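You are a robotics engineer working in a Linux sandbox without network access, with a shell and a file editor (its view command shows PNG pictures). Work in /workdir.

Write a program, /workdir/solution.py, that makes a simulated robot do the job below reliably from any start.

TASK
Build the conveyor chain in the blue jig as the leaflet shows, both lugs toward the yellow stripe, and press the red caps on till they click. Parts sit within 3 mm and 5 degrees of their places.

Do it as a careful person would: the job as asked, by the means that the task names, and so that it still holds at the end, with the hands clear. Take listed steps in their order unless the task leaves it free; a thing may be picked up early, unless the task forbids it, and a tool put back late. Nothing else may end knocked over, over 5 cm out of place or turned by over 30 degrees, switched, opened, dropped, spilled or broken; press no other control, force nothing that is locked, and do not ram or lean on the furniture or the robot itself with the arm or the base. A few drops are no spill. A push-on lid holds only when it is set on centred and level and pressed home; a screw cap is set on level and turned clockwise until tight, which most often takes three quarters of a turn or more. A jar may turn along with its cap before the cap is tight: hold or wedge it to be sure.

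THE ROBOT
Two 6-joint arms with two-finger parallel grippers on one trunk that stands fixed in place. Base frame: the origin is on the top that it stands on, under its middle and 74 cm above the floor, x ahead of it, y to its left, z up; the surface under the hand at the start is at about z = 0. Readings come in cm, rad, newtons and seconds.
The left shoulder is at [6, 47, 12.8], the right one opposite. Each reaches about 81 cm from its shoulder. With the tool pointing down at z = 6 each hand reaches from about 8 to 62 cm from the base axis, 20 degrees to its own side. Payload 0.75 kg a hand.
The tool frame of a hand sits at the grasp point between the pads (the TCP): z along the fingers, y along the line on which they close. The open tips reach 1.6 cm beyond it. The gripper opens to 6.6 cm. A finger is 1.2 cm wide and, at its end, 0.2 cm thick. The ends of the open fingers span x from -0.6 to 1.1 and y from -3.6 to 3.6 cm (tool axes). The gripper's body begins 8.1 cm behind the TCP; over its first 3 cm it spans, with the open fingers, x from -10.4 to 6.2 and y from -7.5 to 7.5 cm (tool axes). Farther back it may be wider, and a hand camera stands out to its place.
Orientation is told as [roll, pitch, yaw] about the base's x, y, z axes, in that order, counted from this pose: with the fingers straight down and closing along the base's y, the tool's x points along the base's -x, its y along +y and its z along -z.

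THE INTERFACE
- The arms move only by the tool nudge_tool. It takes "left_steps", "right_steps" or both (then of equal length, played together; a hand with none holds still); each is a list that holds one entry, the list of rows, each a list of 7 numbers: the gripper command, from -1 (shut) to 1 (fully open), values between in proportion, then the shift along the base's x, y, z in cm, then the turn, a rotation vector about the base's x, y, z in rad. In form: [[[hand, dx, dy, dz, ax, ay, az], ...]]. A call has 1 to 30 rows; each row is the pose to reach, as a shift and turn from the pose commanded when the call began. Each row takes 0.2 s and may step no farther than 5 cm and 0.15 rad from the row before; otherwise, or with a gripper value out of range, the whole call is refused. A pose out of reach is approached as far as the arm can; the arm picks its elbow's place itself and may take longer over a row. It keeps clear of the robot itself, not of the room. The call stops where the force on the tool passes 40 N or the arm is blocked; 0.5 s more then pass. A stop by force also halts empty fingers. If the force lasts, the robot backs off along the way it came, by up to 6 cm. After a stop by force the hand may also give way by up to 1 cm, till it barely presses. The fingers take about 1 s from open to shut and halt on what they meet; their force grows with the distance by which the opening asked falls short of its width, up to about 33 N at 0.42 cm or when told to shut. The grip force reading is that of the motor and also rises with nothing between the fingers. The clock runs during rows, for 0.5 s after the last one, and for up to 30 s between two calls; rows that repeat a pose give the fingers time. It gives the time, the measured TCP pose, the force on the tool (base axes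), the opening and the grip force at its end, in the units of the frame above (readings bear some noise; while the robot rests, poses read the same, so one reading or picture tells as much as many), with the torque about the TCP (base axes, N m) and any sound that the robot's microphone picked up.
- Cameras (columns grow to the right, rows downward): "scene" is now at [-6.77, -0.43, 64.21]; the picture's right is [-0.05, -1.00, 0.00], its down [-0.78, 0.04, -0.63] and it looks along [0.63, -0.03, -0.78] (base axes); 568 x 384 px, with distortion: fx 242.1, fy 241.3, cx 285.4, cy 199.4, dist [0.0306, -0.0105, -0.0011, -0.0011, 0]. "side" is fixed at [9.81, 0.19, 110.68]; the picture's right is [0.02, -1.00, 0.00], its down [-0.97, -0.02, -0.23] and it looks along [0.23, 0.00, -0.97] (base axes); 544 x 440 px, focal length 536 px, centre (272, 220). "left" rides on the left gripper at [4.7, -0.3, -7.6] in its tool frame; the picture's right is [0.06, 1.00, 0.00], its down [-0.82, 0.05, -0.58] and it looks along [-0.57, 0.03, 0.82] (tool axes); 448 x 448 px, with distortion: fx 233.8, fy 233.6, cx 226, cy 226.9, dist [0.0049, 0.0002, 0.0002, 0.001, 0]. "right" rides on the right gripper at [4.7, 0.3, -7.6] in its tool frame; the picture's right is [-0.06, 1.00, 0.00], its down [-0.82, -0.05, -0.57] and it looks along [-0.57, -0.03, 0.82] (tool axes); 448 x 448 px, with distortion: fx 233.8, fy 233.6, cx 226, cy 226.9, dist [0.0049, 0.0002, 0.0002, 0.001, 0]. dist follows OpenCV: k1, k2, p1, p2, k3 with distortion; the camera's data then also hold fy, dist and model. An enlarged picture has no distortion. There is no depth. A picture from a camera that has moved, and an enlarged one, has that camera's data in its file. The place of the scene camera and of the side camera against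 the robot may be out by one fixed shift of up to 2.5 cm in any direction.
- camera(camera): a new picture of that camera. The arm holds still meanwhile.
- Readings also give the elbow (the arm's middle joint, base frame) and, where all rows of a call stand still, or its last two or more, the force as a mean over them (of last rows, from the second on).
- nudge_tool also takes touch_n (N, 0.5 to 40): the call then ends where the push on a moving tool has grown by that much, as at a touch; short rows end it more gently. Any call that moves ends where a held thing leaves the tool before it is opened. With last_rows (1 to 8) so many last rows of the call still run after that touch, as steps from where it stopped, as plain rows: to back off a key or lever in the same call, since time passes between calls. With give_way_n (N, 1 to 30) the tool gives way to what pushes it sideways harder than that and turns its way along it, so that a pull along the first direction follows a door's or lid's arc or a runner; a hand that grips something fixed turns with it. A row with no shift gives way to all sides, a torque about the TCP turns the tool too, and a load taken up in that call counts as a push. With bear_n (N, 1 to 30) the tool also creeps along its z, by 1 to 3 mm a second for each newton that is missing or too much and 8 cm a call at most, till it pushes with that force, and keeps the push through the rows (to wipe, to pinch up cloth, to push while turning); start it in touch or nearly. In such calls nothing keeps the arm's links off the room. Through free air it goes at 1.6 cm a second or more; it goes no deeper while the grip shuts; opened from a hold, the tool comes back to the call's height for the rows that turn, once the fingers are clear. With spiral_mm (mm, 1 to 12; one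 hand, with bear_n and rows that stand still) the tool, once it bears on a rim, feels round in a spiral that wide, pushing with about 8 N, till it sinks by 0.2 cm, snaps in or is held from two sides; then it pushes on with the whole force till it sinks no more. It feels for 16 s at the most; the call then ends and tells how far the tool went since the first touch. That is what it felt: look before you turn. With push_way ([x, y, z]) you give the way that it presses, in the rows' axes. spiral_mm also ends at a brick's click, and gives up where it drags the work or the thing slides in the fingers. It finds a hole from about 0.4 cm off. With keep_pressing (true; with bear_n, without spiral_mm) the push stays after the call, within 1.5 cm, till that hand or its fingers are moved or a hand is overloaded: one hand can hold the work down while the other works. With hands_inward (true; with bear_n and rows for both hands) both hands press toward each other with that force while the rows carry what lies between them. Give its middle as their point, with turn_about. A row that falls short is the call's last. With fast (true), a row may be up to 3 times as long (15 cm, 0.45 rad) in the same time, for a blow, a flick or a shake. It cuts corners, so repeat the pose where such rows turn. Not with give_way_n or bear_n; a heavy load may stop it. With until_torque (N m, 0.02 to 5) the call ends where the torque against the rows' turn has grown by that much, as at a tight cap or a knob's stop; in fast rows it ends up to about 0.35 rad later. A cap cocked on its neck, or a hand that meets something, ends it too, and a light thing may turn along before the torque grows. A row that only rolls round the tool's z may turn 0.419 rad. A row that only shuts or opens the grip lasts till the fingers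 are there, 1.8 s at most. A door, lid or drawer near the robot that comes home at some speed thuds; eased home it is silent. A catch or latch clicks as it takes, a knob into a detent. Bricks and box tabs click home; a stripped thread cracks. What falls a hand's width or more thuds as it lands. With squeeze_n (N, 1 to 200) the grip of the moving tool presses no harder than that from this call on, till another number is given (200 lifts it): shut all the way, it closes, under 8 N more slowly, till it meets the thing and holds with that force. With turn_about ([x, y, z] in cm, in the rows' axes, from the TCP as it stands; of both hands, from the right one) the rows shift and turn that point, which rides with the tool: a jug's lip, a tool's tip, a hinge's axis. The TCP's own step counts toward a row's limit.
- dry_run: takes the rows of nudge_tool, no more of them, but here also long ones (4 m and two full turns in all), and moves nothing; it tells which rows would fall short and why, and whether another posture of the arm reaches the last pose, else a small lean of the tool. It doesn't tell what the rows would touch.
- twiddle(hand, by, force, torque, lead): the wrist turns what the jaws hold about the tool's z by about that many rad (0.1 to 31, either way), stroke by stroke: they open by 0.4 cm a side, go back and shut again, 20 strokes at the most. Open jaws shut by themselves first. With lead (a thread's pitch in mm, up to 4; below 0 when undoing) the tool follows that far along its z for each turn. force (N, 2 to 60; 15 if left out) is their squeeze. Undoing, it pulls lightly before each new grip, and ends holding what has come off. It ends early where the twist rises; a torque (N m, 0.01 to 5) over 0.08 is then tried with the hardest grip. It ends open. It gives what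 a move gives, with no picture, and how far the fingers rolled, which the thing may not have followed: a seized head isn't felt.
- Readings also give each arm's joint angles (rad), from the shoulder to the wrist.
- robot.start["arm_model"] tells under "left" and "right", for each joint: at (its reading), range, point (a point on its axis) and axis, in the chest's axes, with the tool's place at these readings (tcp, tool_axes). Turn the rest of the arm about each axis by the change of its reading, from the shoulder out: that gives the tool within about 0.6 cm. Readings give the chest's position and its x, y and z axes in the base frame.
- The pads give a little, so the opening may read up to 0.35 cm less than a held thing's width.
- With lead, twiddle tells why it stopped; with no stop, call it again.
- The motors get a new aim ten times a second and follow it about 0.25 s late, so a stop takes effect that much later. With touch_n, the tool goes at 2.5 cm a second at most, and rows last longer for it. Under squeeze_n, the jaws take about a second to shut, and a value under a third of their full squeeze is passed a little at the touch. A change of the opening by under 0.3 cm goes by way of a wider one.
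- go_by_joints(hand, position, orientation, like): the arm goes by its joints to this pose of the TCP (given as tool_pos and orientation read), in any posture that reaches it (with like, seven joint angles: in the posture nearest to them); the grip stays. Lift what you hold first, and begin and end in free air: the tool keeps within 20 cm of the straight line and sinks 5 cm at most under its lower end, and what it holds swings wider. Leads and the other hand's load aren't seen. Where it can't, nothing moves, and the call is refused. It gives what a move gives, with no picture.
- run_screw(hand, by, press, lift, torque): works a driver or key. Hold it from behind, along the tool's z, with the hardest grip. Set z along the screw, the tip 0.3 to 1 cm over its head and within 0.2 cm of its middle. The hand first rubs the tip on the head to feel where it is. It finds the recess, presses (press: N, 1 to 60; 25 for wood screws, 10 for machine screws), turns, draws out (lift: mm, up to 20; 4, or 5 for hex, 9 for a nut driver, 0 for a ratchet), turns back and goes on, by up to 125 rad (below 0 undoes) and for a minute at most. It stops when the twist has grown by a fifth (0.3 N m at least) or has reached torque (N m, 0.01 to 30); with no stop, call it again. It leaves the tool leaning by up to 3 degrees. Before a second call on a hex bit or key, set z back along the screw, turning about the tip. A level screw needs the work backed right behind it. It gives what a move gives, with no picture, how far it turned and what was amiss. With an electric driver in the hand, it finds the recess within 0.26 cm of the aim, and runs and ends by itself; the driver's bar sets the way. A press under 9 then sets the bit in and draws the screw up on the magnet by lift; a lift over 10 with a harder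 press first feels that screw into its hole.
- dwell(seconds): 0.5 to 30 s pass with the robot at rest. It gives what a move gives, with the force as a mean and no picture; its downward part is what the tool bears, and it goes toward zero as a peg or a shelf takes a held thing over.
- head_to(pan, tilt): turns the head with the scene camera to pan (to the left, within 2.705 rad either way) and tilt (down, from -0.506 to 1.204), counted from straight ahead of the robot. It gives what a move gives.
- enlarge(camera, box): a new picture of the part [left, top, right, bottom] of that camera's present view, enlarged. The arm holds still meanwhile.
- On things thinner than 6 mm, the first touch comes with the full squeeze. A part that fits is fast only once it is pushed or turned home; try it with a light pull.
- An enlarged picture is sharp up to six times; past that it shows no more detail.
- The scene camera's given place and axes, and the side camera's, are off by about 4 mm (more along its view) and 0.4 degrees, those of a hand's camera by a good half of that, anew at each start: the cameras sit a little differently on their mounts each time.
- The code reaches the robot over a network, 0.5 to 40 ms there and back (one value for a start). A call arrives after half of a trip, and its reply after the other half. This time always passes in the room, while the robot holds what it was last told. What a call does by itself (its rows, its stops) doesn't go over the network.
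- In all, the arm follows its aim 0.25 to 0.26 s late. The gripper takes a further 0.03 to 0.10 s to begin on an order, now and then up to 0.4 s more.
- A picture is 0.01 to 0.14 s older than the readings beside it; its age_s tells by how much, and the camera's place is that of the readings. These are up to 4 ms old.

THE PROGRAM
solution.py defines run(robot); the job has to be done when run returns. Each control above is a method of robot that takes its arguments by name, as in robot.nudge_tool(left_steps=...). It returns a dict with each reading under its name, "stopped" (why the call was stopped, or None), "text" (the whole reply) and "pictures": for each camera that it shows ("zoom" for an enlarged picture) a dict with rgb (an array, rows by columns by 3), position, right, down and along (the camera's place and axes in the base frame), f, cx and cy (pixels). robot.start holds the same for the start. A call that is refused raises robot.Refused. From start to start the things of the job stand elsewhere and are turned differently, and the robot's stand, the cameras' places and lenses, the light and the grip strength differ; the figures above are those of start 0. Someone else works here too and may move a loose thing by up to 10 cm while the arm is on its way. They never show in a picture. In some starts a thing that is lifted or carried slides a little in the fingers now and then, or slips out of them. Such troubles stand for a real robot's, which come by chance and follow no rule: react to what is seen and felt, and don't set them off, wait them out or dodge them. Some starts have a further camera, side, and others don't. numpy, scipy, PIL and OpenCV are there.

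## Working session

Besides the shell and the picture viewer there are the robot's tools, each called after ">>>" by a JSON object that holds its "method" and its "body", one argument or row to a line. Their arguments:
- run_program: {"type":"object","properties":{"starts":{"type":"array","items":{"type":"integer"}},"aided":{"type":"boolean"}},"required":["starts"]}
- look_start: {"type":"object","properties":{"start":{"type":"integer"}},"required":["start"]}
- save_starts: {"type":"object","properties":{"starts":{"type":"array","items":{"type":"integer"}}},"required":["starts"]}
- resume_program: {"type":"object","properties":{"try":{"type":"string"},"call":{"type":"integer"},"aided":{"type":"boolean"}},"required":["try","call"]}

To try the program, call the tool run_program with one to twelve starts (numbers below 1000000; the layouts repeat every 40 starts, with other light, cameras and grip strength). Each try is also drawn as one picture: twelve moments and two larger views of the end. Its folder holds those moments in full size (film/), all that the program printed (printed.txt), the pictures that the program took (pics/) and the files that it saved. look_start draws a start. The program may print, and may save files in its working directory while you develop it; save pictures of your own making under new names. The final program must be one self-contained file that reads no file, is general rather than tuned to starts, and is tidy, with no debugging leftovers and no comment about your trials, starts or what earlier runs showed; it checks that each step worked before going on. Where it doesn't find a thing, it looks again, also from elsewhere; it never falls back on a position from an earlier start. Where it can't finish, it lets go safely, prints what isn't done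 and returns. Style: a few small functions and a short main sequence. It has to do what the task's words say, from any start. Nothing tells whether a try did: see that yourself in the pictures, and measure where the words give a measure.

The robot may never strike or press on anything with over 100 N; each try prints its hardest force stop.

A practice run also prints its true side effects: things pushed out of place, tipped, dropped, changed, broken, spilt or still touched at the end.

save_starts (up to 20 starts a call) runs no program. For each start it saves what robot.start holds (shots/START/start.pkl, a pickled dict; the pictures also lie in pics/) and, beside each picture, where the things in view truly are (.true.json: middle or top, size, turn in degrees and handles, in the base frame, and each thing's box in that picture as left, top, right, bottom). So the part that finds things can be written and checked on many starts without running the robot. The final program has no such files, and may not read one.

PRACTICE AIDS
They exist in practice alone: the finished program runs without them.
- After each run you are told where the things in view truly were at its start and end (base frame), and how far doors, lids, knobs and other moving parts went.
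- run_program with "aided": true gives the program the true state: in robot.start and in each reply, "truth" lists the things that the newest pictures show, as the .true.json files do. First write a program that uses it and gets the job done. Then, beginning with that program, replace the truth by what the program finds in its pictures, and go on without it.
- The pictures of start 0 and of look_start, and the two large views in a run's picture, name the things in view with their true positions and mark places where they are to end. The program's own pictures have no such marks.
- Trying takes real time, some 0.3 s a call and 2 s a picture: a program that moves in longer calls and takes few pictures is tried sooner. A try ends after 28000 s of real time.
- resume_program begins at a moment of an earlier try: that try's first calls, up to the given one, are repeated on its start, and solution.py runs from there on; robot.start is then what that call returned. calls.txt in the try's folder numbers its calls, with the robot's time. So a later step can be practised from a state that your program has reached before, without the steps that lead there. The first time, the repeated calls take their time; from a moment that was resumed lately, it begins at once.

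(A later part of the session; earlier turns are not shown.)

View /workdir/view/a.png

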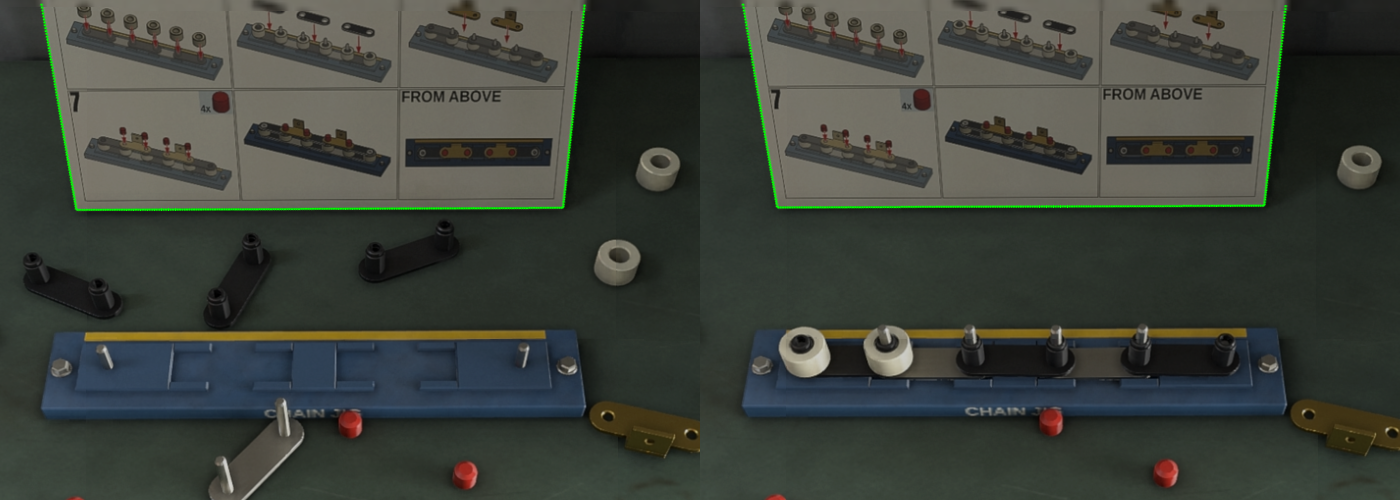

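```bash
cd /workdir && wc -l src/*.py && cat src/10_geometry.py src/20_shapes.py src/30_vision.py
```

```text
   72 src/10_geometry.py
  218 src/20_shapes.py
  165 src/30_vision.py
  152 src/40_survey.py
  203 src/50_arm.py
  147 src/60_bench.py
  152 src/65_plan.py
  325 src/70_task.py
 1434 total
"""Builds the conveyor chain in the blue jig.

The scene camera finds the jig and the parts. Each part is then picked and set down under the
hand's own camera, by fitting the known shapes to the edges in its pictures. Lengths are in cm
and angles in rad. A pose is a 4 x 4 matrix; the table top is at z = 0.
"""
from contextlib import suppress
from dataclasses import dataclass
from itertools import product

import cv2
import numpy as np
from scipy.spatial.transform import Rotation


class Trouble(Exception):
    """A step did not work."""


# ---------------------------------------------------------------- geometry

def pose(position=(0, 0, 0), rotation=np.eye(3)):
    matrix = np.eye(4)
    matrix[:3, :3], matrix[:3, 3] = rotation, position
    return matrix


def shift(x=0.0, y=0.0, z=0.0):
    return pose((x, y, z))


def turn(axis, angle):
    i, j = {"x": (1, 2), "y": (2, 0), "z": (0, 1)}[axis]
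    matrix = np.eye(4)
    matrix[i, i] = matrix[j, j] = np.cos(angle)
    matrix[j, i], matrix[i, j] = np.sin(angle), -np.sin(angle)
    return matrix


def inverse(frame):
    return pose(-frame[:3, :3].T @ frame[:3, 3], frame[:3, :3].T)


def apply(frame, points):
    return np.asarray(points) @ frame[:3, :3].T + frame[:3, 3]


def twist(vector):
    """The pose of six numbers: a shift and a rotation vector."""
    return pose(vector[:3], Rotation.from_rotvec(vector[3:]).as_matrix())


def untwist(frame):
    return np.r_[frame[:3, 3], Rotation.from_matrix(frame[:3, :3]).as_rotvec()]


def difference(goal, start):
    """The shift and the turn from start to goal, in the outer axes."""
    return np.r_[goal[:3, 3] - start[:3, 3], untwist(goal @ inverse(start))[3:]]


def heading(frame):
    return np.arctan2(frame[1, 0], frame[0, 0])


def lean(frame):
    return np.arccos(np.clip(frame[2, 2], -1, 1))


def spread(*deviations):
    """A covariance from three deviations in cm and three in degrees."""
    return np.diag(np.r_[deviations[:3], np.radians(deviations[3:])] ** 2 + 1e-10)
# ---------------------------------------------------------------- shapes

PITCH = 6.3
HALF = PITCH / 2
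PLATE = 0.4
JIG_TOP = 1.5
PIN_TOP = 6.0
SPACING = 0.2


def line(start, end):
    """Points along an edge, each with the edge's direction."""
    start, way = np.array(start, float), np.subtract(end, start)
    length = np.linalg.norm(way)
    count = max(2, round(length / SPACING))
    share = (np.arange(count)[:, None] + 0.5) / count
    return np.c_[start + share * way, np.tile(way / length, (count, 1))]


def circle(x, radius, z):
    count = 4 * max(5, round(np.pi * radius / SPACING / 2))
    angle = 2 * np.pi * (np.arange(count) + 0.5) / count
    cos, sin = np.cos(angle), np.sin(angle)
    return np.c_[x + radius * cos, radius * sin, z + 0 * cos, -sin, cos, 0 * cos]


def oval(radius, z):
    ends = circle(0, radius, z)
    ends[:, 0] += HALF * np.sign(ends[:, 0])
    return np.vstack([ends] + [line((-HALF, y, z), (HALF, y, z)) for y in (-radius, radius)])


def rectangle(x0, x1, y0, y1, z):
    return np.vstack([line((x0, y, z), (x1, y, z)) for y in (y0, y1)]
                     + [line((x, y0, z), (x, y1, z)) for x in (x0, x1)])


class Shape:
    """The edges that a thing shows and the solids by which it hides others.

    A solid is an upright rounded box: x, y, half length, half width, rounding, bottom, top and
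    the radius of the holes at its ends.
    """

    def __init__(self, edges, solids=()):
        self.edges, self.solids = np.vstack(edges), list(solids)

    def plus(self, other, place):
        """This shape together with another one that stands at a place, hardly turned."""
        edges = np.c_[apply(place, other.edges[:, :3]), other.edges[:, 3:] @ place[:3, :3].T]
        solids = [(*apply(place, (x, y, 0))[:2], *size, bottom + place[2, 3], top + place[2, 3], hole)
                  for x, y, *size, bottom, top, hole in other.solids]
        return Shape([self.edges, edges], self.solids + solids)

    def outline(self, eye):
        """The edges and the sides of the round solids, as seen from the eye."""
        edges = [self.edges]
        for (x, y, length, _, radius, bottom, top, _), side in product(self.solids, (-1, 1)):
            if not length:
                angle = np.arctan2(eye[1] - y, eye[0] - x)
                angle += side * np.arccos(radius / max(radius, np.hypot(eye[0] - x, eye[1] - y)))
                foot = x + radius * np.cos(angle), y + radius * np.sin(angle)
                edges.append(line((*foot, bottom), (*foot, top)))
        return np.vstack(edges)

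    def core(self):
        """Points well inside the solids."""
        return np.array([(x + u * (length + 0.6 * rounding), y + v * (width + 0.6 * rounding), z)
                         for x, y, length, width, rounding, bottom, top, _ in self.solids
                         for u, v, z in product(np.linspace(-1, 1, 3 + int(3 * length)), (-0.9, 0.9), np.linspace(bottom, top, 5)[1:-1])])

    def hides(self, points, eye, margin):
        """Which points the solids, grown by the margin, hide from the eye."""
        hidden = np.zeros(len(points), bool)
        rays = (eye - points) / np.linalg.norm(eye - points, axis=1, keepdims=True)
        for x, y, length, width, rounding, bottom, top, hole in self.solids:
            start = points - (x, y, 0)
            levels = (np.array([[bottom - margin], [top + margin]]) - points[:, 2]) / rays[:, 2]
            near, far = np.clip(np.sort(levels, axis=0), 0, 12)
            nearest = np.clip(-(start * rays)[:, :2].sum(1) / (1 + 1e-9 - rays[:, 2] ** 2), near, far)
            track = start + rays * np.vstack([nearest, near + np.outer((0, 0.1, 0.3, 0.6, 1), far - near)])[..., None]
            out = np.abs(track[..., :2]) - (length, width)
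            inside = np.linalg.norm(np.maximum(out, 0), axis=2) + np.minimum(out.max(2), 0) < rounding + margin
            if hole:
                inside &= np.linalg.norm(out, axis=2) > hole + np.maximum(track[..., 2] - top + 0.1, 0) - margin
            hidden |= inside.any(0) & (far > near)
        return hidden


def post(x, radius, bottom, top, hole=0.0):
    return x, 0, 0, 0, radius, bottom, top, hole


def slab(x, y, length, width, top):
    return x, y, length, width, 0, 0, top, 0


def link_shape(rings, posts=(), hole=0.0):
    """A chain plate with the given rings (radius, z) and posts (radius, bottom, top) at both of its ends."""
    ends = (-HALF, HALF)
    return Shape([oval(1.385, PLATE - 0.015), oval(1.4, 0.05)] + [circle(x, *ring) for x in ends for ring in rings],
                 [(0, 0, HALF, 0, 1.385, 0.07, PLATE - 0.015, hole)] + [post(x, *size) for x in ends for size in posts])


def lug_plate_shape():
    plate = link_shape([(0.53, PLATE), (0.43, 0.3), (0.43, 0.1)], hole=0.43)
    edges = [plate.edges[(abs(plate.edges[:, 0]) > 1.5) | (plate.edges[:, 1] < 0)],
             rectangle(-1.5, 1.5, 2.02, 2.4, 2.7), line((-1.5, 2.4, 0), (1.5, 2.4, 0))]
    for x in (-1.5, 1.5):
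        edges += [line((x, 2.02, PLATE), (x, 2.02, 2.7)), line((x, 2.4, 0), (x, 2.4, 2.7)),
                  line((x, 1.4, PLATE), (x, 2.02, PLATE))]
    return Shape(edges, plate.solids + [slab(0, 2.21, 1.5, 0.19, 2.7), slab(0, 1.7, 1.5, 0.4, PLATE)])


def jig_shape():
    rim, pads = JIG_TOP - 0.15, JIG_TOP + PLATE
    edges = [line((-20.45, -3.7, rim), (20.45, -3.7, rim)), rectangle(-18.04, 18.04, 2.7, 3.54, JIG_TOP + 0.04),
             rectangle(-1.6, 1.6, -2.14, 2.14, pads)]
    solids = [slab(0, 0, 20.45, 3.7, rim), slab(0, 0, 1.6, 2.14, pads)]
    for end in (-1, 1):
        x = end * 2.5 * PITCH
        edges += [line((end * 20.45, -3.7, rim), (end * 20.45, 3.7, rim)), circle(end * 19.3, 0.75, JIG_TOP + 0.12),
                  rectangle(end * 10.97, end * 17.95, -2.14, 2.14, pads), circle(x, 0.28, 4.2), circle(x, 0.4, 4.0)]
        solids += [post(x, 0.4, pads, 4.0), slab(end * 14.46, 0, 3.49, 2.14, pads)]
        for side, (near, far) in product((-1, 1), ((1.7, 4.58), (8.05, 10.9))):
            edges.append(rectangle(end * near, end * far, side * 1.52, side * 2.14, pads))
            solids.append(slab(end * (near + far) / 2, side * 1.83, (far - near) / 2, 0.31, pads))
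    return Shape(edges, solids)


def finger_shape(opening):
    """The outline of the two fingertips in the hand's frame."""
    edges = []
    for side in (-1, 1):
        y = side * opening / 2
        edges += [line((-0.52, y, 0), (0.52, y, 0)), line((-0.52, y, 0), (-0.92, y, 3.6)),
                  line((0.52, y + side * 0.15, 0), (1.22, y + side * 0.84, 2.6))]
    return Shape(edges)


JIG = jig_shape()
PIN_SHAPE = link_shape([(0.28, 4.5), (0.4, 4.3)], [(0.4, PLATE, 4.3)])
BUSH_SHAPE = link_shape([(0.78, 2.3), (0.68, 2.6), (0.43, 2.65), (0.43, 0)], [(0.78, PLATE, 2.3), (0.68, 2.3, 2.6)])
INNER_SHAPE = link_shape([(0.83, PLATE), (0.73, 0.3), (0.73, 0.1)], hole=0.73)
LUG_SHAPE = lug_plate_shape()
ROLLER_SHAPE = Shape([circle(0, *ring) for ring in ((1.7, 0.1), (1.7, 1.78), (1.6, 1.88), (0.94, 1.88), (0.84, 1.78), (0.84, 0.1))],
                     [post(0, 1.7, 0.1, 1.78, 0.84)])
CAP_SHAPE = Shape([circle(0, *ring) for ring in ((0.42, 0), (0.816, 0.03), (0.816, 1.245), (0.51, 1.45))], [post(0, 0.816, 0, 1.245)])
LEAFLET = Shape([line((-20.9, 0, 0), (20.9, 0, 0))] + [line((x, 0, 0), (x, 12, 20.8)) for x in (-20.9, 20.9)])

SIDEWAYS = (-100, -90, -70, -50, 50, 70, 90, 100)
UPRIGHT = (-25, -12, 0, 10, 20, 28, 35)
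STEEP = tuple(side * tilt for side in (-1, 1) for tilt in range(45, 181, 12))


@dataclass
class Handle:
    """A way to hold a part. Its angles are in degrees."""
    middle: tuple           # the point of the part between the fingers
    width: float
    bottom: float           # the height to which the fingertips reach down
    angles: tuple = (90,)   # the hand's turns about it from which its camera sees the part
    tilts: tuple = UPRIGHT  # the hand's tilts against the part; above 0 they bring the camera over it

    @property
    def opening(self):
        return max(self.width + 1.2, 3.0)


@dataclass(eq=False)
class Kind:
    name: str
    shape: Shape
    radius: float
    turns: int          # in how many turns about the upright it looks the same
    seats: tuple        # its places along the jig, in pitches
    level: float        # the height of its underside there
    depth: float        # how far it slides down there, from the top of what guides it
    face: float         # the height of its flat top face
    tint: tuple         # that face against the table: log ratios of red, of blue and of brightness
    handles: tuple      # the first is for building it in, the others for when it has fallen over
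    rolls: tuple = ()   # its turns about x, in degrees, in which it can lie fallen over
    stock: float = 0.0  # the height at which it is supplied


PIN_LINK = Kind("pin link", PIN_SHAPE, 4.55, 2, (-1, 1), JIG_TOP, 0.4, PLATE, (0.17, 0.04, 0.2),
                (Handle((-HALF, 0, 2.2), 0.8, 0.8, SIDEWAYS), Handle((-HALF, 0, 2.2), 0.8, 0.8, (-90, 90), STEEP)), (104,))
BUSH_LINK = Kind("bush link", BUSH_SHAPE, 4.55, 2, (2, -2, 0), JIG_TOP + 0.4, 4.1, PLATE, (0.15, 0.13, -0.7),
                 (Handle((-HALF, 0, 1.4), 1.6, 0.6, SIDEWAYS), Handle((-HALF, 0, 1.6), 1.6, 0.6, (-90, 90), STEEP),
                  Handle((0, 0, 0.6), 2.8, 0, (0, 180), (180,))), (108, 180))
ROLLER = Kind("roller", ROLLER_SHAPE, 1.7, 24, (-2.5, -1.5, -0.5, 0.5, 1.5, 2.5), JIG_TOP + 0.8, 2.3, 1.8, (0.15, 0.04, 0.8),
              (Handle((0, 0, 0.9), 3.4, 0.2), Handle((0, 0, 0.9), 3.4, -0.1, tilts=STEEP)), (90,))
INNER_PLATE = Kind("inner plate", INNER_SHAPE, 4.55, 2, (2, 0, -2), JIG_TOP + 2.7, 0.4, PLATE, (0.14, 0.12, -0.45),
                   (Handle((0, 0, 0.2), 2.8, -0.7, (0,)),), stock=1.4)
LUG_PLATE = Kind("lug plate", LUG_SHAPE, 4.55, 1, (-1, 1), JIG_TOP + 3.1, 1.4, PLATE, (0.32, -0.6, 0.1),
                 (Handle((0, 2.2, 1.5), 0.4, 0.65, (0, 180)), Handle((0, 2.2, 1.3), 3.0, 0.4, (-90, 90), STEEP)), (-90, 146))
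CAP = Kind("cap", CAP_SHAPE, 0.8, 24, (-1.5, -0.5, 0.5, 1.5), JIG_TOP + 3.8, 0.7, 1.245, (1.2, 0.05, -0.4),
           (Handle((0, 0, 0.7), 1.6, 0.2), Handle((0, 0, 0.7), 1.6, -0.2, tilts=STEEP)), (90, 180))
KINDS = PIN_LINK, BUSH_LINK, ROLLER, INNER_PLATE, LUG_PLATE, CAP
ROUND = ROLLER, CAP


@dataclass(eq=False)
class Part:
    kind: Kind
    pose: np.ndarray
    slack: float = 0.0  # the doubt about its tilt in degrees; none where it is known to stand upright and level

    def leeway(self, aside=0.35, turned=3.5):
        """How far its pose may be off, in the table's axes."""
        return spread(aside, aside, 0.07 * self.slack, self.slack, self.slack, turned * (self.kind not in ROUND or lean(self.pose) > 0.5))

    def core(self):
        return apply(self.pose, self.kind.shape.core())

    def spine(self):
        """Points along the middle line of its top face."""
        return apply(self.pose, [(x * (self.kind not in ROUND), 0, self.kind.face) for x in np.linspace(-HALF, HALF, 7)])
# ---------------------------------------------------------------- fitting shapes to pictures

SURE = 0.5  # the share of its edges that a picture must show of a thing


class View:
    """A picture without distortion and the pose of the camera that took it."""

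    def __init__(self, rgb, focal, centre, camera):
        self.rgb, self.focal, self.centre, self.camera = rgb, focal, np.asarray(centre), camera
        self.tone = np.log(cv2.GaussianBlur(rgb.astype(np.float32), (0, 0), 0.8) + 50)
        self.clear = np.pad(np.ones(np.subtract(rgb.shape[:2], 8), np.uint8), 4)
        self.fields = {}

    def pixels(self, points):
        seen = apply(inverse(self.camera), points)
        return self.focal * seen[..., :2] / np.maximum(seen[..., 2:], 0.01) + self.centre

    def shows(self, points):
        return sample(self.clear, self.pixels(points)[None])[0] > 0

    def mask(self, points):
        """Leaves out the part of the picture that the points span."""
        cv2.fillConvexPoly(self.clear, cv2.convexHull(np.round(self.pixels(points)).astype(np.int32)), 0)

    def unmasked(self):
        return View(self.rgb, self.focal, self.centre, self.camera)

    def field(self, step):
        """The edges' directions in the picture shrunk by step."""
        if step not in self.fields:
            small = cv2.resize(self.tone, None, fx=1 / step, fy=1 / step, interpolation=cv2.INTER_AREA)
            self.fields[step] = directions(small, 0.004 * step)
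        return self.fields[step]

    def crossings(self, pixels, normals, reach):
        """The offsets and the strengths (0 to 1) of the edges along each normal."""
        steps = np.arange(-reach - 2.0, reach + 3)
        track = pixels[:, None] + steps[:, None] * normals[:, None]
        along = (normals[:, ::-1] * (1, -1))[:, None]
        profile = sum(sample(self.tone, track + k * along, cv2.BORDER_REPLICATE) for k in (-2, 0, 2)) / 3
        slope = np.linalg.norm(profile[:, 2:] - profile[:, :-2], axis=2)
        before, here, after = slope[:, :-2], slope[:, 1:-1], slope[:, 2:]
        peak = (here > before) & (here >= after)
        fine = 0.5 * (before - after) / np.minimum(before - 2 * here + after, -1e-9)
        return steps[2:-2] + np.where(peak, fine, 0), peak * here ** 3 / (here ** 3 + 0.05 ** 3)


def sample(image, pixels, border=cv2.BORDER_CONSTANT):
    return cv2.remap(image, pixels.astype(np.float32), None, cv2.INTER_LINEAR, borderMode=border)


def directions(tone, faint):
    """The direction of the edge at each pixel as a doubled angle; it fades where the edge is faint."""
    smooth = cv2.GaussianBlur(tone, (0, 0), 0.6)
    dx, dy = cv2.Sobel(smooth, -1, 1, 0) / 4, cv2.Sobel(smooth, -1, 0, 1) / 4
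    xx, yy, xy = (dx * dx).sum(2), (dy * dy).sum(2), (dx * dy).sum(2)
    return np.dstack([xx - yy, 2 * xy]) / (xx + yy + faint)[..., None]


def doubled(normals):
    return np.c_[normals[:, 0] ** 2 - normals[:, 1] ** 2, 2 * normals.prod(1)].astype(np.float32)


def lens_of(picture):
    matrix = [[picture["f"], 0, picture["cx"] - 0.5], [0, picture.get("fy", picture["f"]), picture["cy"] - 0.5], [0, 0, 1]]
    return np.array(matrix), np.array(picture.get("dist", np.zeros(5)), float)


def camera_of(picture):
    axes = np.c_[picture["right"], picture["down"], picture["along"]]
    return pose(picture["position"], Rotation.from_matrix(axes).as_matrix())


@dataclass
class Fit:
    pose: np.ndarray
    support: float
    offset: np.ndarray
    covariance: np.ndarray


class Fitter:
    """Seeks a shape near a guess; the covariance tells how the guess may be off about the pivot."""

    def __init__(self, view, shape, guess, covariance, pivot=None, hidden=None):
        self.view, self.shape, self.hidden = view, shape, hidden
        self.pivot = guess if pivot is None else pivot
        self.from_pivot = inverse(self.pivot) @ guess
        self.covariance, self.prior = covariance, np.linalg.inv(covariance)

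    def pose(self, offset):
        return self.pivot @ twist(offset) @ self.from_pivot

    def visible(self, offset):
        place = self.pose(offset)
        eye = (inverse(place) @ self.view.camera)[:3, 3]
        edges = self.shape.outline(eye)
        edges = edges[self.view.shows(apply(place, edges[:, :3]))]
        edges = edges[~self.shape.hides(edges[:, :3], eye, -0.03)]
        if self.hidden and len(edges):
            edges = edges[~self.hidden(apply(place, edges[:, :3]))]
        return edges

    def project(self, edges, offset):
        """The edges' pixels and normals, and how the pixels change with the offset."""
        place = self.pose(offset)
        pixels = self.view.pixels(apply(place, edges[:, :3]))
        way = self.view.pixels(apply(place, edges[:, :3] + 0.01 * edges[:, 3:])) - pixels
        normals = way[:, ::-1] * (1, -1) / (np.linalg.norm(way, axis=1, keepdims=True) + 1e-9)
        moved = [self.view.pixels(apply(self.pose(offset + step), edges[:, :3])) for step in 1e-4 * np.eye(6)]
        return pixels, normals, (np.array(moved) - pixels) / 1e-4

    def penalty(self, offsets):
        return 0.003 * ((offsets @ self.prior) * offsets).sum(-1)

    def search(self, edges):
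        """A few distinct offsets that suit the picture, from a swarm that goes from coarse to fine."""
        random = np.random.default_rng(0)
        edges = edges[random.permutation(len(edges))[:300]]
        pixels, normals, change = self.project(edges, np.zeros(6))
        across = (change * normals).sum(2)
        metric = across @ across.T / len(edges)
        reach = np.sqrt(np.trace(metric @ self.covariance))
        best, scatter = np.zeros((1, 6)), 1.7 * self.covariance
        for step in [step for step in (12, 8, 5, 3) if step < reach / 2] + [2, 1.3]:
            swarm = best[random.integers(len(best), size=2500)]
            swarm = np.vstack([best, swarm + random.standard_normal(swarm.shape) @ np.linalg.cholesky(scatter).T])
            places = (pixels + 0.5 + np.tensordot(swarm, change, 1)) / step - 0.5
            score = np.tensordot(sample(self.view.field(step), places), doubled(normals), 2) / len(edges)
            ranked, best = swarm[np.argsort(self.penalty(swarm) - score)[:600]], []
            while len(ranked) and len(best) < 12:
                best.append(ranked[0])
                apart = ranked - ranked[0]
                ranked = ranked[((apart @ metric) * apart).sum(1) > step ** 2]
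            best, scatter = np.array(best), np.linalg.inv(self.prior + metric / (0.6 * step) ** 2)
        return best[:3]

    def refine(self, offset):
        """Draws the shape's edges onto the picture's nearest ones."""
        edges = self.visible(offset)
        if len(edges) < 20:
            return Fit(self.pose(offset), 0.0, offset, self.covariance)
        for blur in (2.5, 1.6, 1.1):
            pixels, normals, change = self.project(edges, offset)
            across, start = (change * normals).sum(2).T, offset
            places, strengths = self.view.crossings(pixels, normals, int(3 * blur) + 1)
            for _ in range(8):
                misses = places - (across @ (offset - start))[:, None]
                pulls = strengths * np.exp(-misses ** 2 / (2 * blur ** 2))
                total = pulls.sum(1)
                miss = (pulls * misses).sum(1) / (total + 1e-9)
                weight = total / (total + 0.3) * min(1, 150 / len(edges)) / blur ** 2
                information = (across.T * weight) @ across + self.prior
                offset = offset + np.linalg.solve(information, across.T @ (weight * miss) - self.prior @ offset)
        return Fit(self.pose(offset), pulls.max(1).mean(), offset, np.linalg.inv(information))

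    def solve(self):
        edges = self.visible(np.zeros(6))
        fits = [self.refine(offset) for offset in (self.search(edges) if len(edges) >= 20 else [np.zeros(6)])]
        return max(fits, key=lambda found: found.support - self.penalty(found.offset))


def fit(view, shape, guess, covariance, pivot=None, hidden=None):
    return Fitter(view, shape, guess, covariance, pivot, hidden).solve()
```

```bash
cd /workdir && cat src/40_survey.py src/60_bench.py
```

```text
# ---------------------------------------------------------------- finding things on the table

CELL = 0.25
GRID = np.dstack(np.meshgrid(np.arange(-10, 78, CELL), np.arange(-66, 62, CELL), indexing="ij"))


def panorama(robot, pan=0.0):
    """A sharp view of the table, pieced together from enlarged pictures of the scene camera."""
    robot.head_to(pan=pan, tilt=1.1)
    whole = robot.camera(camera="scene")["pictures"]["scene"]
    focal, size = 960, (1640, 1060)
    sharp = np.array([[focal, 0, size[0] / 2], [0, focal, size[1] / 2], [0, 0, 1]])
    rough = sample(whole["rgb"], cv2.initUndistortRectifyMap(*lens_of(whole), None, sharp, size, cv2.CV_32FC2)[0])
    rgb = rough.copy()
    for y, x in product((-0.34, 0, 0.34), (-0.55, 0, 0.55)):
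        rays = np.array([[x - 0.29, y - 0.19, 1], [x + 0.29, y + 0.19, 1]])
        corners = cv2.projectPoints(rays, np.zeros(3), np.zeros(3), *lens_of(whole))[0]
        box = np.clip(corners, 0, whole["rgb"].shape[1::-1]).astype(int).ravel().tolist()
        tile = robot.enlarge(camera="scene", box=box)["pictures"]["zoom"]
        onto = (sharp @ np.linalg.inv(lens_of(tile)[0]))[:2]
        under = cv2.warpAffine(rough, onto, tile["rgb"].shape[1::-1], flags=cv2.WARP_INVERSE_MAP)
        matched = np.clip(tile["rgb"] * (under.mean((0, 1)) / tile["rgb"].mean((0, 1))), 0, 255)
        cv2.warpAffine(matched.astype(np.uint8), onto, size, rgb, borderMode=cv2.BORDER_TRANSPARENT)
    return View(rgb, focal, sharp[:2, 2], camera_of(whole))


def from_above(view, z):
    """The view laid out over the table's grid, true for things at the height z."""
    return sample(cv2.GaussianBlur(view.rgb, (0, 0), 1), view.pixels(np.insert(GRID, 2, z, axis=2)))


def tints_of(rgb):
    red, green, blue = np.log(rgb + 8.0).transpose(2, 0, 1)
    return np.dstack([red - green, blue - green, green])


def contrast(rgb):
    """Each cell's tint against its surroundings."""
    return tints_of(rgb) - tints_of(cv2.medianBlur(rgb, 91))


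def tinted(tints, tint, shading=0.1):
    """How well the tints agree with one tint, from 0 to 1."""
    slack = np.add((0.04, 0.1 + 0.1 * tint[0], shading + 0.3 * tint[0]), 0.3 * np.abs(tint))
    return np.exp(-0.5 * (((tints - tint) / slack) ** 2).sum(-1))


def peaks(scores, least, span):
    """The cells whose scores top all others in a square around them, the best first."""
    cells = np.argwhere((scores > least) & (scores == cv2.dilate(scores, np.ones((span, span)))))
    return sorted(map(tuple, cells), key=lambda cell: -scores[cell])


def find_jig(view):
    """The jig's pose, with y toward the yellow stripe."""
    red, green, blue = from_above(view, JIG_TOP).astype(float).transpose(2, 0, 1)
    mask = (blue > 1.25 * red + 5) & (blue > 1.12 * green)
    _, labels, stats, _ = cv2.connectedComponentsWithStats(mask.astype(np.uint8))
    for label in 1 + np.argsort(-stats[1:, cv2.CC_STAT_AREA])[:2]:
        cells = GRID[labels == label]
        along = np.linalg.svd(cells - cells.mean(0), full_matrices=False)[2][0]
        guess = shift(*cells.mean(0)) @ turn("z", np.arctan2(along[1], along[0]))
        yellow = (GRID[np.minimum(red, green) > 1.3 * blue] - guess[:2, 3]) @ guess[:2, :2]
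        if yellow[(abs(yellow) < (18, 4.2)).all(1), 1].sum() < 0:
            guess = guess @ turn("z", np.pi)
        rough = fit(view, JIG, guess, spread(1, 1.2, 1.8, 0.2, 0.2, 2))
        found = fit(view, JIG, rough.pose, spread(0.2, 0.2, 0.3, 0.05, 0.05, 0.3))
        if found.support > 0.55:
            return found.pose
    return None


def find_leaflet(view, jig):
    """The pose of the foot of the leaflet, which leans behind the jig."""
    behind = shift(jig[0, 3] + 18, jig[1, 3]) @ turn("z", -np.pi / 2)
    return fit(view, LEAFLET, behind, spread(3, 1, 0.1, 0.5, 0, 3)).pose


def likely_parts(view, kind):
    """Scored guesses where the view has the outline and the tint of a kind's top face."""
    rgb = from_above(view, kind.stock + kind.face)
    field = directions(np.log(rgb.astype(np.float32) + 50), 0.006)
    suited = cv2.dilate(tinted(contrast(rgb), kind.tint), None, iterations=2 * (kind is CAP))
    outline = kind.shape.edges[abs(kind.shape.edges[:, 2] - kind.face) < 0.03]
    angles = [0.0] if kind in ROUND else np.arange(0, 2 * np.pi / kind.turns, np.pi / 24)
    scores = []
    for angle in angles:
        cells = np.round(apply(turn("z", angle), outline[:, :3])[:, :2] / CELL).astype(np.int32) + 20
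        kernel, face = np.zeros((41, 41, 2), np.float32), np.zeros((41, 41), np.float32)
        np.add.at(kernel, tuple(cells.T), doubled(apply(turn("z", angle), outline[:, 3:])[:, :2] * (1, -1)))
        cv2.fillConvexPoly(face, cv2.convexHull(cells[:, ::-1].copy()), 1)
        edged = sum(cv2.filter2D(field[..., k], -1, kernel[..., k]) for k in (0, 1)) / len(outline)
        scores.append(edged * (0.25 + cv2.filter2D(suited, -1, face / face.sum())))
    best, turned = np.max(scores, axis=0), np.argmax(scores, axis=0)
    return [(best[cell], Part(kind, shift(*GRID[cell], kind.stock) @ turn("z", angles[turned[cell]]))) for cell in peaks(best, 0.22, 11)]


def apart(one, other):
    return np.linalg.norm(one.spine()[:, None, :2] - other.spine()[:, :2], axis=2).min()


def find_parts(view, wanted, known, hidden):
    """The upright parts of the wanted kinds in a view, leaving out the known ones and what is hidden."""
    def is_new(part):
        return all(apart(part, other) > 1.5 for other in known)

    wanted, known, found = list(wanted), list(known), []
    guesses = [(score, part) for kind in KINDS for score, part in likely_parts(view, kind)
               if (view.shows(part.spine()) & ~hidden(part.spine())).mean() > 0.5]
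    for top, first in sorted(guesses, key=lambda guess: -guess[0]):
        if wanted and is_new(first):
            rivals = [(score, part.kind, fit(view, part.kind.shape, part.pose @ turn("z", flip), part.leeway(), hidden=hidden))
                      for score, part in guesses if score > 0.5 * top and np.linalg.norm((part.pose - first.pose)[:2, 3]) < 2.5
                      for flip in ((0, np.pi) if part.kind is LUG_PLATE else (0,))]
            score, kind, best = max(rivals, key=lambda rival: rival[2].support + 0.2 * rival[0])
            if best.support > max(0.55, 0.95 - score) and is_new(Part(kind, best.pose)):
                known.append(Part(kind, best.pose))
                if kind in wanted:
                    wanted.remove(kind)
                    found.append(known[-1])
    return found


def find_traces(first, latest, kind, known, hidden):
    """The spots where the latest view shows something new or a kind's tint, other than the known parts."""
    before, now = (contrast(from_above(view, 1)) for view in (first, latest))
    view, ground = latest.unmasked(), np.insert(GRID, 2, 1, axis=2)
    for part in known:
        view.mask(apply(part.pose, part.kind.shape.edges[:, :3]))
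    clear = cv2.erode(sample(view.clear, view.pixels(ground)), np.ones((5, 5)))
    news = np.clip(np.linalg.norm([now, now - before], axis=3).min(0) - 0.1, 0, 0.4)
    traces = clear * (news + tinted(now, kind.tint) * (1 - 0.7 * tinted(before, kind.tint)))
    cells = peaks(cv2.GaussianBlur(traces, (0, 0), min(kind.radius, 2) * 0.7 / CELL), 0.13, 33)
    return [GRID[cell] for cell in cells if not hidden(ground[cell][None])[0]]


def find_lying(view, kind, places, hidden, possible):
    """The part of a kind that a close view shows lying in any way near one of the places (pose, slack), if any."""
    def merit(found, slack):
        tint = sample(suited, view.pixels(Part(kind, found.pose).core())[None]).mean()
        return found.support + 0.5 * tint - 0.01 * slack - 0.015 * lean(found.pose)

    tints = tints_of(cv2.GaussianBlur(view.rgb, (0, 0), 1.5))
    tints -= np.median(tints[(tints[..., 1] < np.percentile(tints[..., 1], 25) + 0.25) & (view.clear > 0)], axis=0)
    own, table = tinted(tints, kind.tint, 0.5), tinted(tints, (0, 0, -0.1), 0.3)
    suited, parts = own / (own + table + 0.05), []
    for (place, slack), roll in product(places, (0, *kind.rolls)):
        for angle in np.arange(1 if kind in ROUND and roll != 90 else 12) * np.pi / 6:
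            guess = Part(kind, place @ turn("z", angle) @ lying(kind, np.radians(roll)), slack)
            found = fit(view, kind.shape, guess.pose, guess.leeway(1.3, 10), pose(guess.pose[:3, 3]), hidden)
            parts.append((merit(found, slack), Part(kind, found.pose, slack)))
    return next(([part] for score, part in sorted(parts, key=lambda scored: -scored[0]) if score > 0.9 and possible(part)), [])
# ---------------------------------------------------------------- what is known of the bench

def behind(view, shape, place, margin=0.05):
    """A test for the points that a thing hides in a view."""
    back = inverse(place)
    return lambda points: shape.hides(apply(back, points), (back @ view.camera)[:3, 3], margin)


def either(*tests):
    return lambda points: np.any([test(points) for test in tests], axis=0)


def blocks(shape, place):
    """A shape's solids as obstacles: (pose, half sizes, rounding of the upright edges)."""
    return [(place @ shift(x, y, (bottom + top) / 2), (length, width, (top - bottom) / 2 + 0.1), rounding)
            for x, y, length, width, rounding, bottom, top, _ in shape.solids]


class Obstacles:
    """Things to keep clear of, and poses of the hand that led to trouble."""

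    def __init__(self, boxes, shunned=()):
        self.shunned = shunned
        places, sizes, roundings = zip(*boxes)
        self.backs = np.array([inverse(place) for place in places])
        self.sizes, self.roundings = np.array(sizes)[:, None], np.array(roundings)[:, None]

    def distance(self, points):
        out = np.abs(points @ self.backs[:, :3, :3].transpose(0, 2, 1) + self.backs[:, None, :3, 3]) - self.sizes
        aside = np.hypot(*np.maximum(out[..., :2], 0).transpose(2, 0, 1)) + np.minimum(out[..., :2].max(2), 0) - self.roundings
        both = np.array([aside, out[..., 2]])
        return (np.hypot(*np.maximum(both, 0)) + np.minimum(both.max(0), 0)).min(0)


class Bench:
    """The jig, the parts built into it (in its frame) and the loose parts, as the scene camera places them."""

    def __init__(self, robot):
        self.robot, self.arms = robot, [Arm(robot, "left"), Arm(robot, "right")]
        self.jig = self.leaflet = self.eye = None
        self.built, self.tried, self.loose, self.rack, self.overviews = [], [], [], [], []
        self.stale = True  # whether the loose parts have to be found anew
        self.shunned = []  # poses of the hand that led to trouble
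        self.pegs = {seat: np.array([seat * PITCH, 0]) for seat in ROLLER.seats}

    def chain(self):
        shape = JIG
        for kind, seat in self.built:
            shape = shape.plus(kind.shape, self.seat(kind, seat))
        return shape

    def seat(self, kind, seat):
        """A part's place in the jig's frame, by the pins and posts as they were last seen."""
        if kind in ROUND:
            return shift(*self.pegs[seat], kind.level)
        first, last = self.pegs[seat - 0.5], self.pegs[seat + 0.5]
        return shift(*(first + last) / 2, kind.level) @ turn("z", np.arctan2(*(last - first)[::-1]))

    def build_in(self, kind, seat, found):
        """Notes that a part is in, and where the pins stand by its pose."""
        self.built.append((kind, seat))
        for end in (-0.5, 0.5):
            if kind is PIN_LINK:
                self.pegs[seat + end] = apply(found, (end * PITCH, 0, 0))[:2]
            elif kind is BUSH_LINK and abs(seat + end) < 2:
                self.pegs[seat + end] = np.array([(seat + end) * PITCH, apply(found, (end * PITCH, 0, 0))[1]])
                self.pegs[seat + 3 * end][0] = (seat + 3 * end) * PITCH

    def open_seats(self, kind):
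        return [seat for seat in kind.seats if (kind, seat) not in self.built]

    def missing(self):
        have = [part.kind for part in self.loose]
        return [kind for kind in KINDS for _ in range(len(self.open_seats(kind)) - have.count(kind))]

    def barred(self, view):
        """A test for the points that lie in a fixture, or behind the leaflet in a view."""
        sheet = apply(self.leaflet, [(-21, 0, 0), (21, 0, 0), (21, 19, 33), (-21, 19, 33)]) - view.camera[:3, 3]
        normals, fixtures = np.cross(sheet, np.roll(sheet, 1, axis=0)), Obstacles(self.fixtures())
        return lambda points: ((points - view.camera[:3, 3]) @ normals.T > 0).all(1) | (fixtures.distance(points) < 0)

    def covered(self, view):
        return either(behind(view, self.chain(), self.jig), self.barred(view))

    def fixtures(self):
        """The fixed things around the jig and the robot's own fixed parts, as obstacles."""
        x, y = self.jig[:2, 3]
        leaflet = self.leaflet @ turn("x", -np.pi / 6) @ shift(0, 8, 19), (21, 8, 19), 0
        walls = (self.leaflet @ shift(y=30), (100, 10, 100), 0), (shift(y=y - 75), (100, 10, 100), 0)
        sill, tray = (shift(y=y - 72), (100, 10, 12), 0), (shift(x + 2.3, y + 50.5), (5.7, 7.5, 4), 0)
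        pole = (shift(), (0, 0, 3), 5.5), (shift(-6), (5, 0, 70), 4)
        bases = [(shift(*arm.shoulder[:2] + arm.errors[6:8]), (0, 0, top), radius)
                 for arm in self.arms for top, radius in ((2, 10.2), (8, 7), (20, 5))]
        return [leaflet, *walls, sill, tray, *pole, *bases]

    def obstacles(self, without=None):
        boxes = self.fixtures() + self.rack + blocks(self.chain(), self.jig)
        for part in self.loose:
            if part is not without:
                boxes += blocks(part.kind.shape, part.pose)
        return Obstacles(boxes, self.shunned)

    def scene_views(self):
        """Views of the table from the head, with their heights counted from the jig's foot."""
        for pan in 0.0, 0.25, -0.25:
            view = panorama(self.robot, pan)
            if self.jig is None:
                jig = find_jig(view)
                if jig is None:
                    continue
                self.eye = view.camera[:3, 3] - (0, 0, jig[2, 3])
                self.jig = shift(*jig[:2, 3]) @ turn("z", heading(jig))
            view.camera[2, 3] = self.eye[2]
            if self.leaflet is None:
                self.leaflet = find_leaflet(view, self.jig)
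            if not pan or not self.overviews:
                self.overviews[1:] = [view]
            yield view

    def search(self, views):
        """Goes through the views till every part is accounted for."""
        for view in views:
            self.loose += find_parts(view, self.missing(), self.loose, self.covered(view))
            if not self.missing():
                break

    def parts(self):
        return self.loose + [Part(kind, self.jig @ self.seat(kind, seat)) for kind, seat in self.built]

    def traces(self, kind):
        first, latest = self.overviews[0], self.overviews[-1]
        return find_traces(first, latest, kind, self.parts(), self.barred(latest))

    def has_room(self, part):
        """Whether a part can lie where it seems to: neither in the jig nor in the place of a known part."""
        sunk = Obstacles(blocks(self.chain(), self.jig)).distance(part.core()) < -0.3
        offsets = [(part.core().mean(0) - other.core().mean(0)) * (1, 1, 0.6) for other in self.parts()]
        return sunk.mean() < 0.15 and all(np.linalg.norm(offset) > 1.1 for offset in offsets)

    def identify(self, view, kind, spot):
        """Notes the part if a close view shows it near a spot: on the table or the rack, leaning on the jig or on top of it."""
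        levels = [(0, 0)] + [(kind.stock, 0)] * (kind.stock > 0)
        if (abs(apply(inverse(self.jig), (*spot, 0)))[:2] - kind.radius < (21, 4)).all():
            levels += [(1, -0.3), (1, 0.3), (1.7, 0)] + [(3, -0.5), (3, 0.5), (4.4, 0)] * (kind is not PIN_LINK)
        ray = (self.eye - (*spot, 1)) / (self.eye[2] - 1)
        places = [(pose((*spot, 0) + z * ray) @ turn("y", slope), 6 if z else 1.3) for z, slope in levels]
        self.loose += find_lying(view, kind, places, self.covered(view), self.has_room)
```

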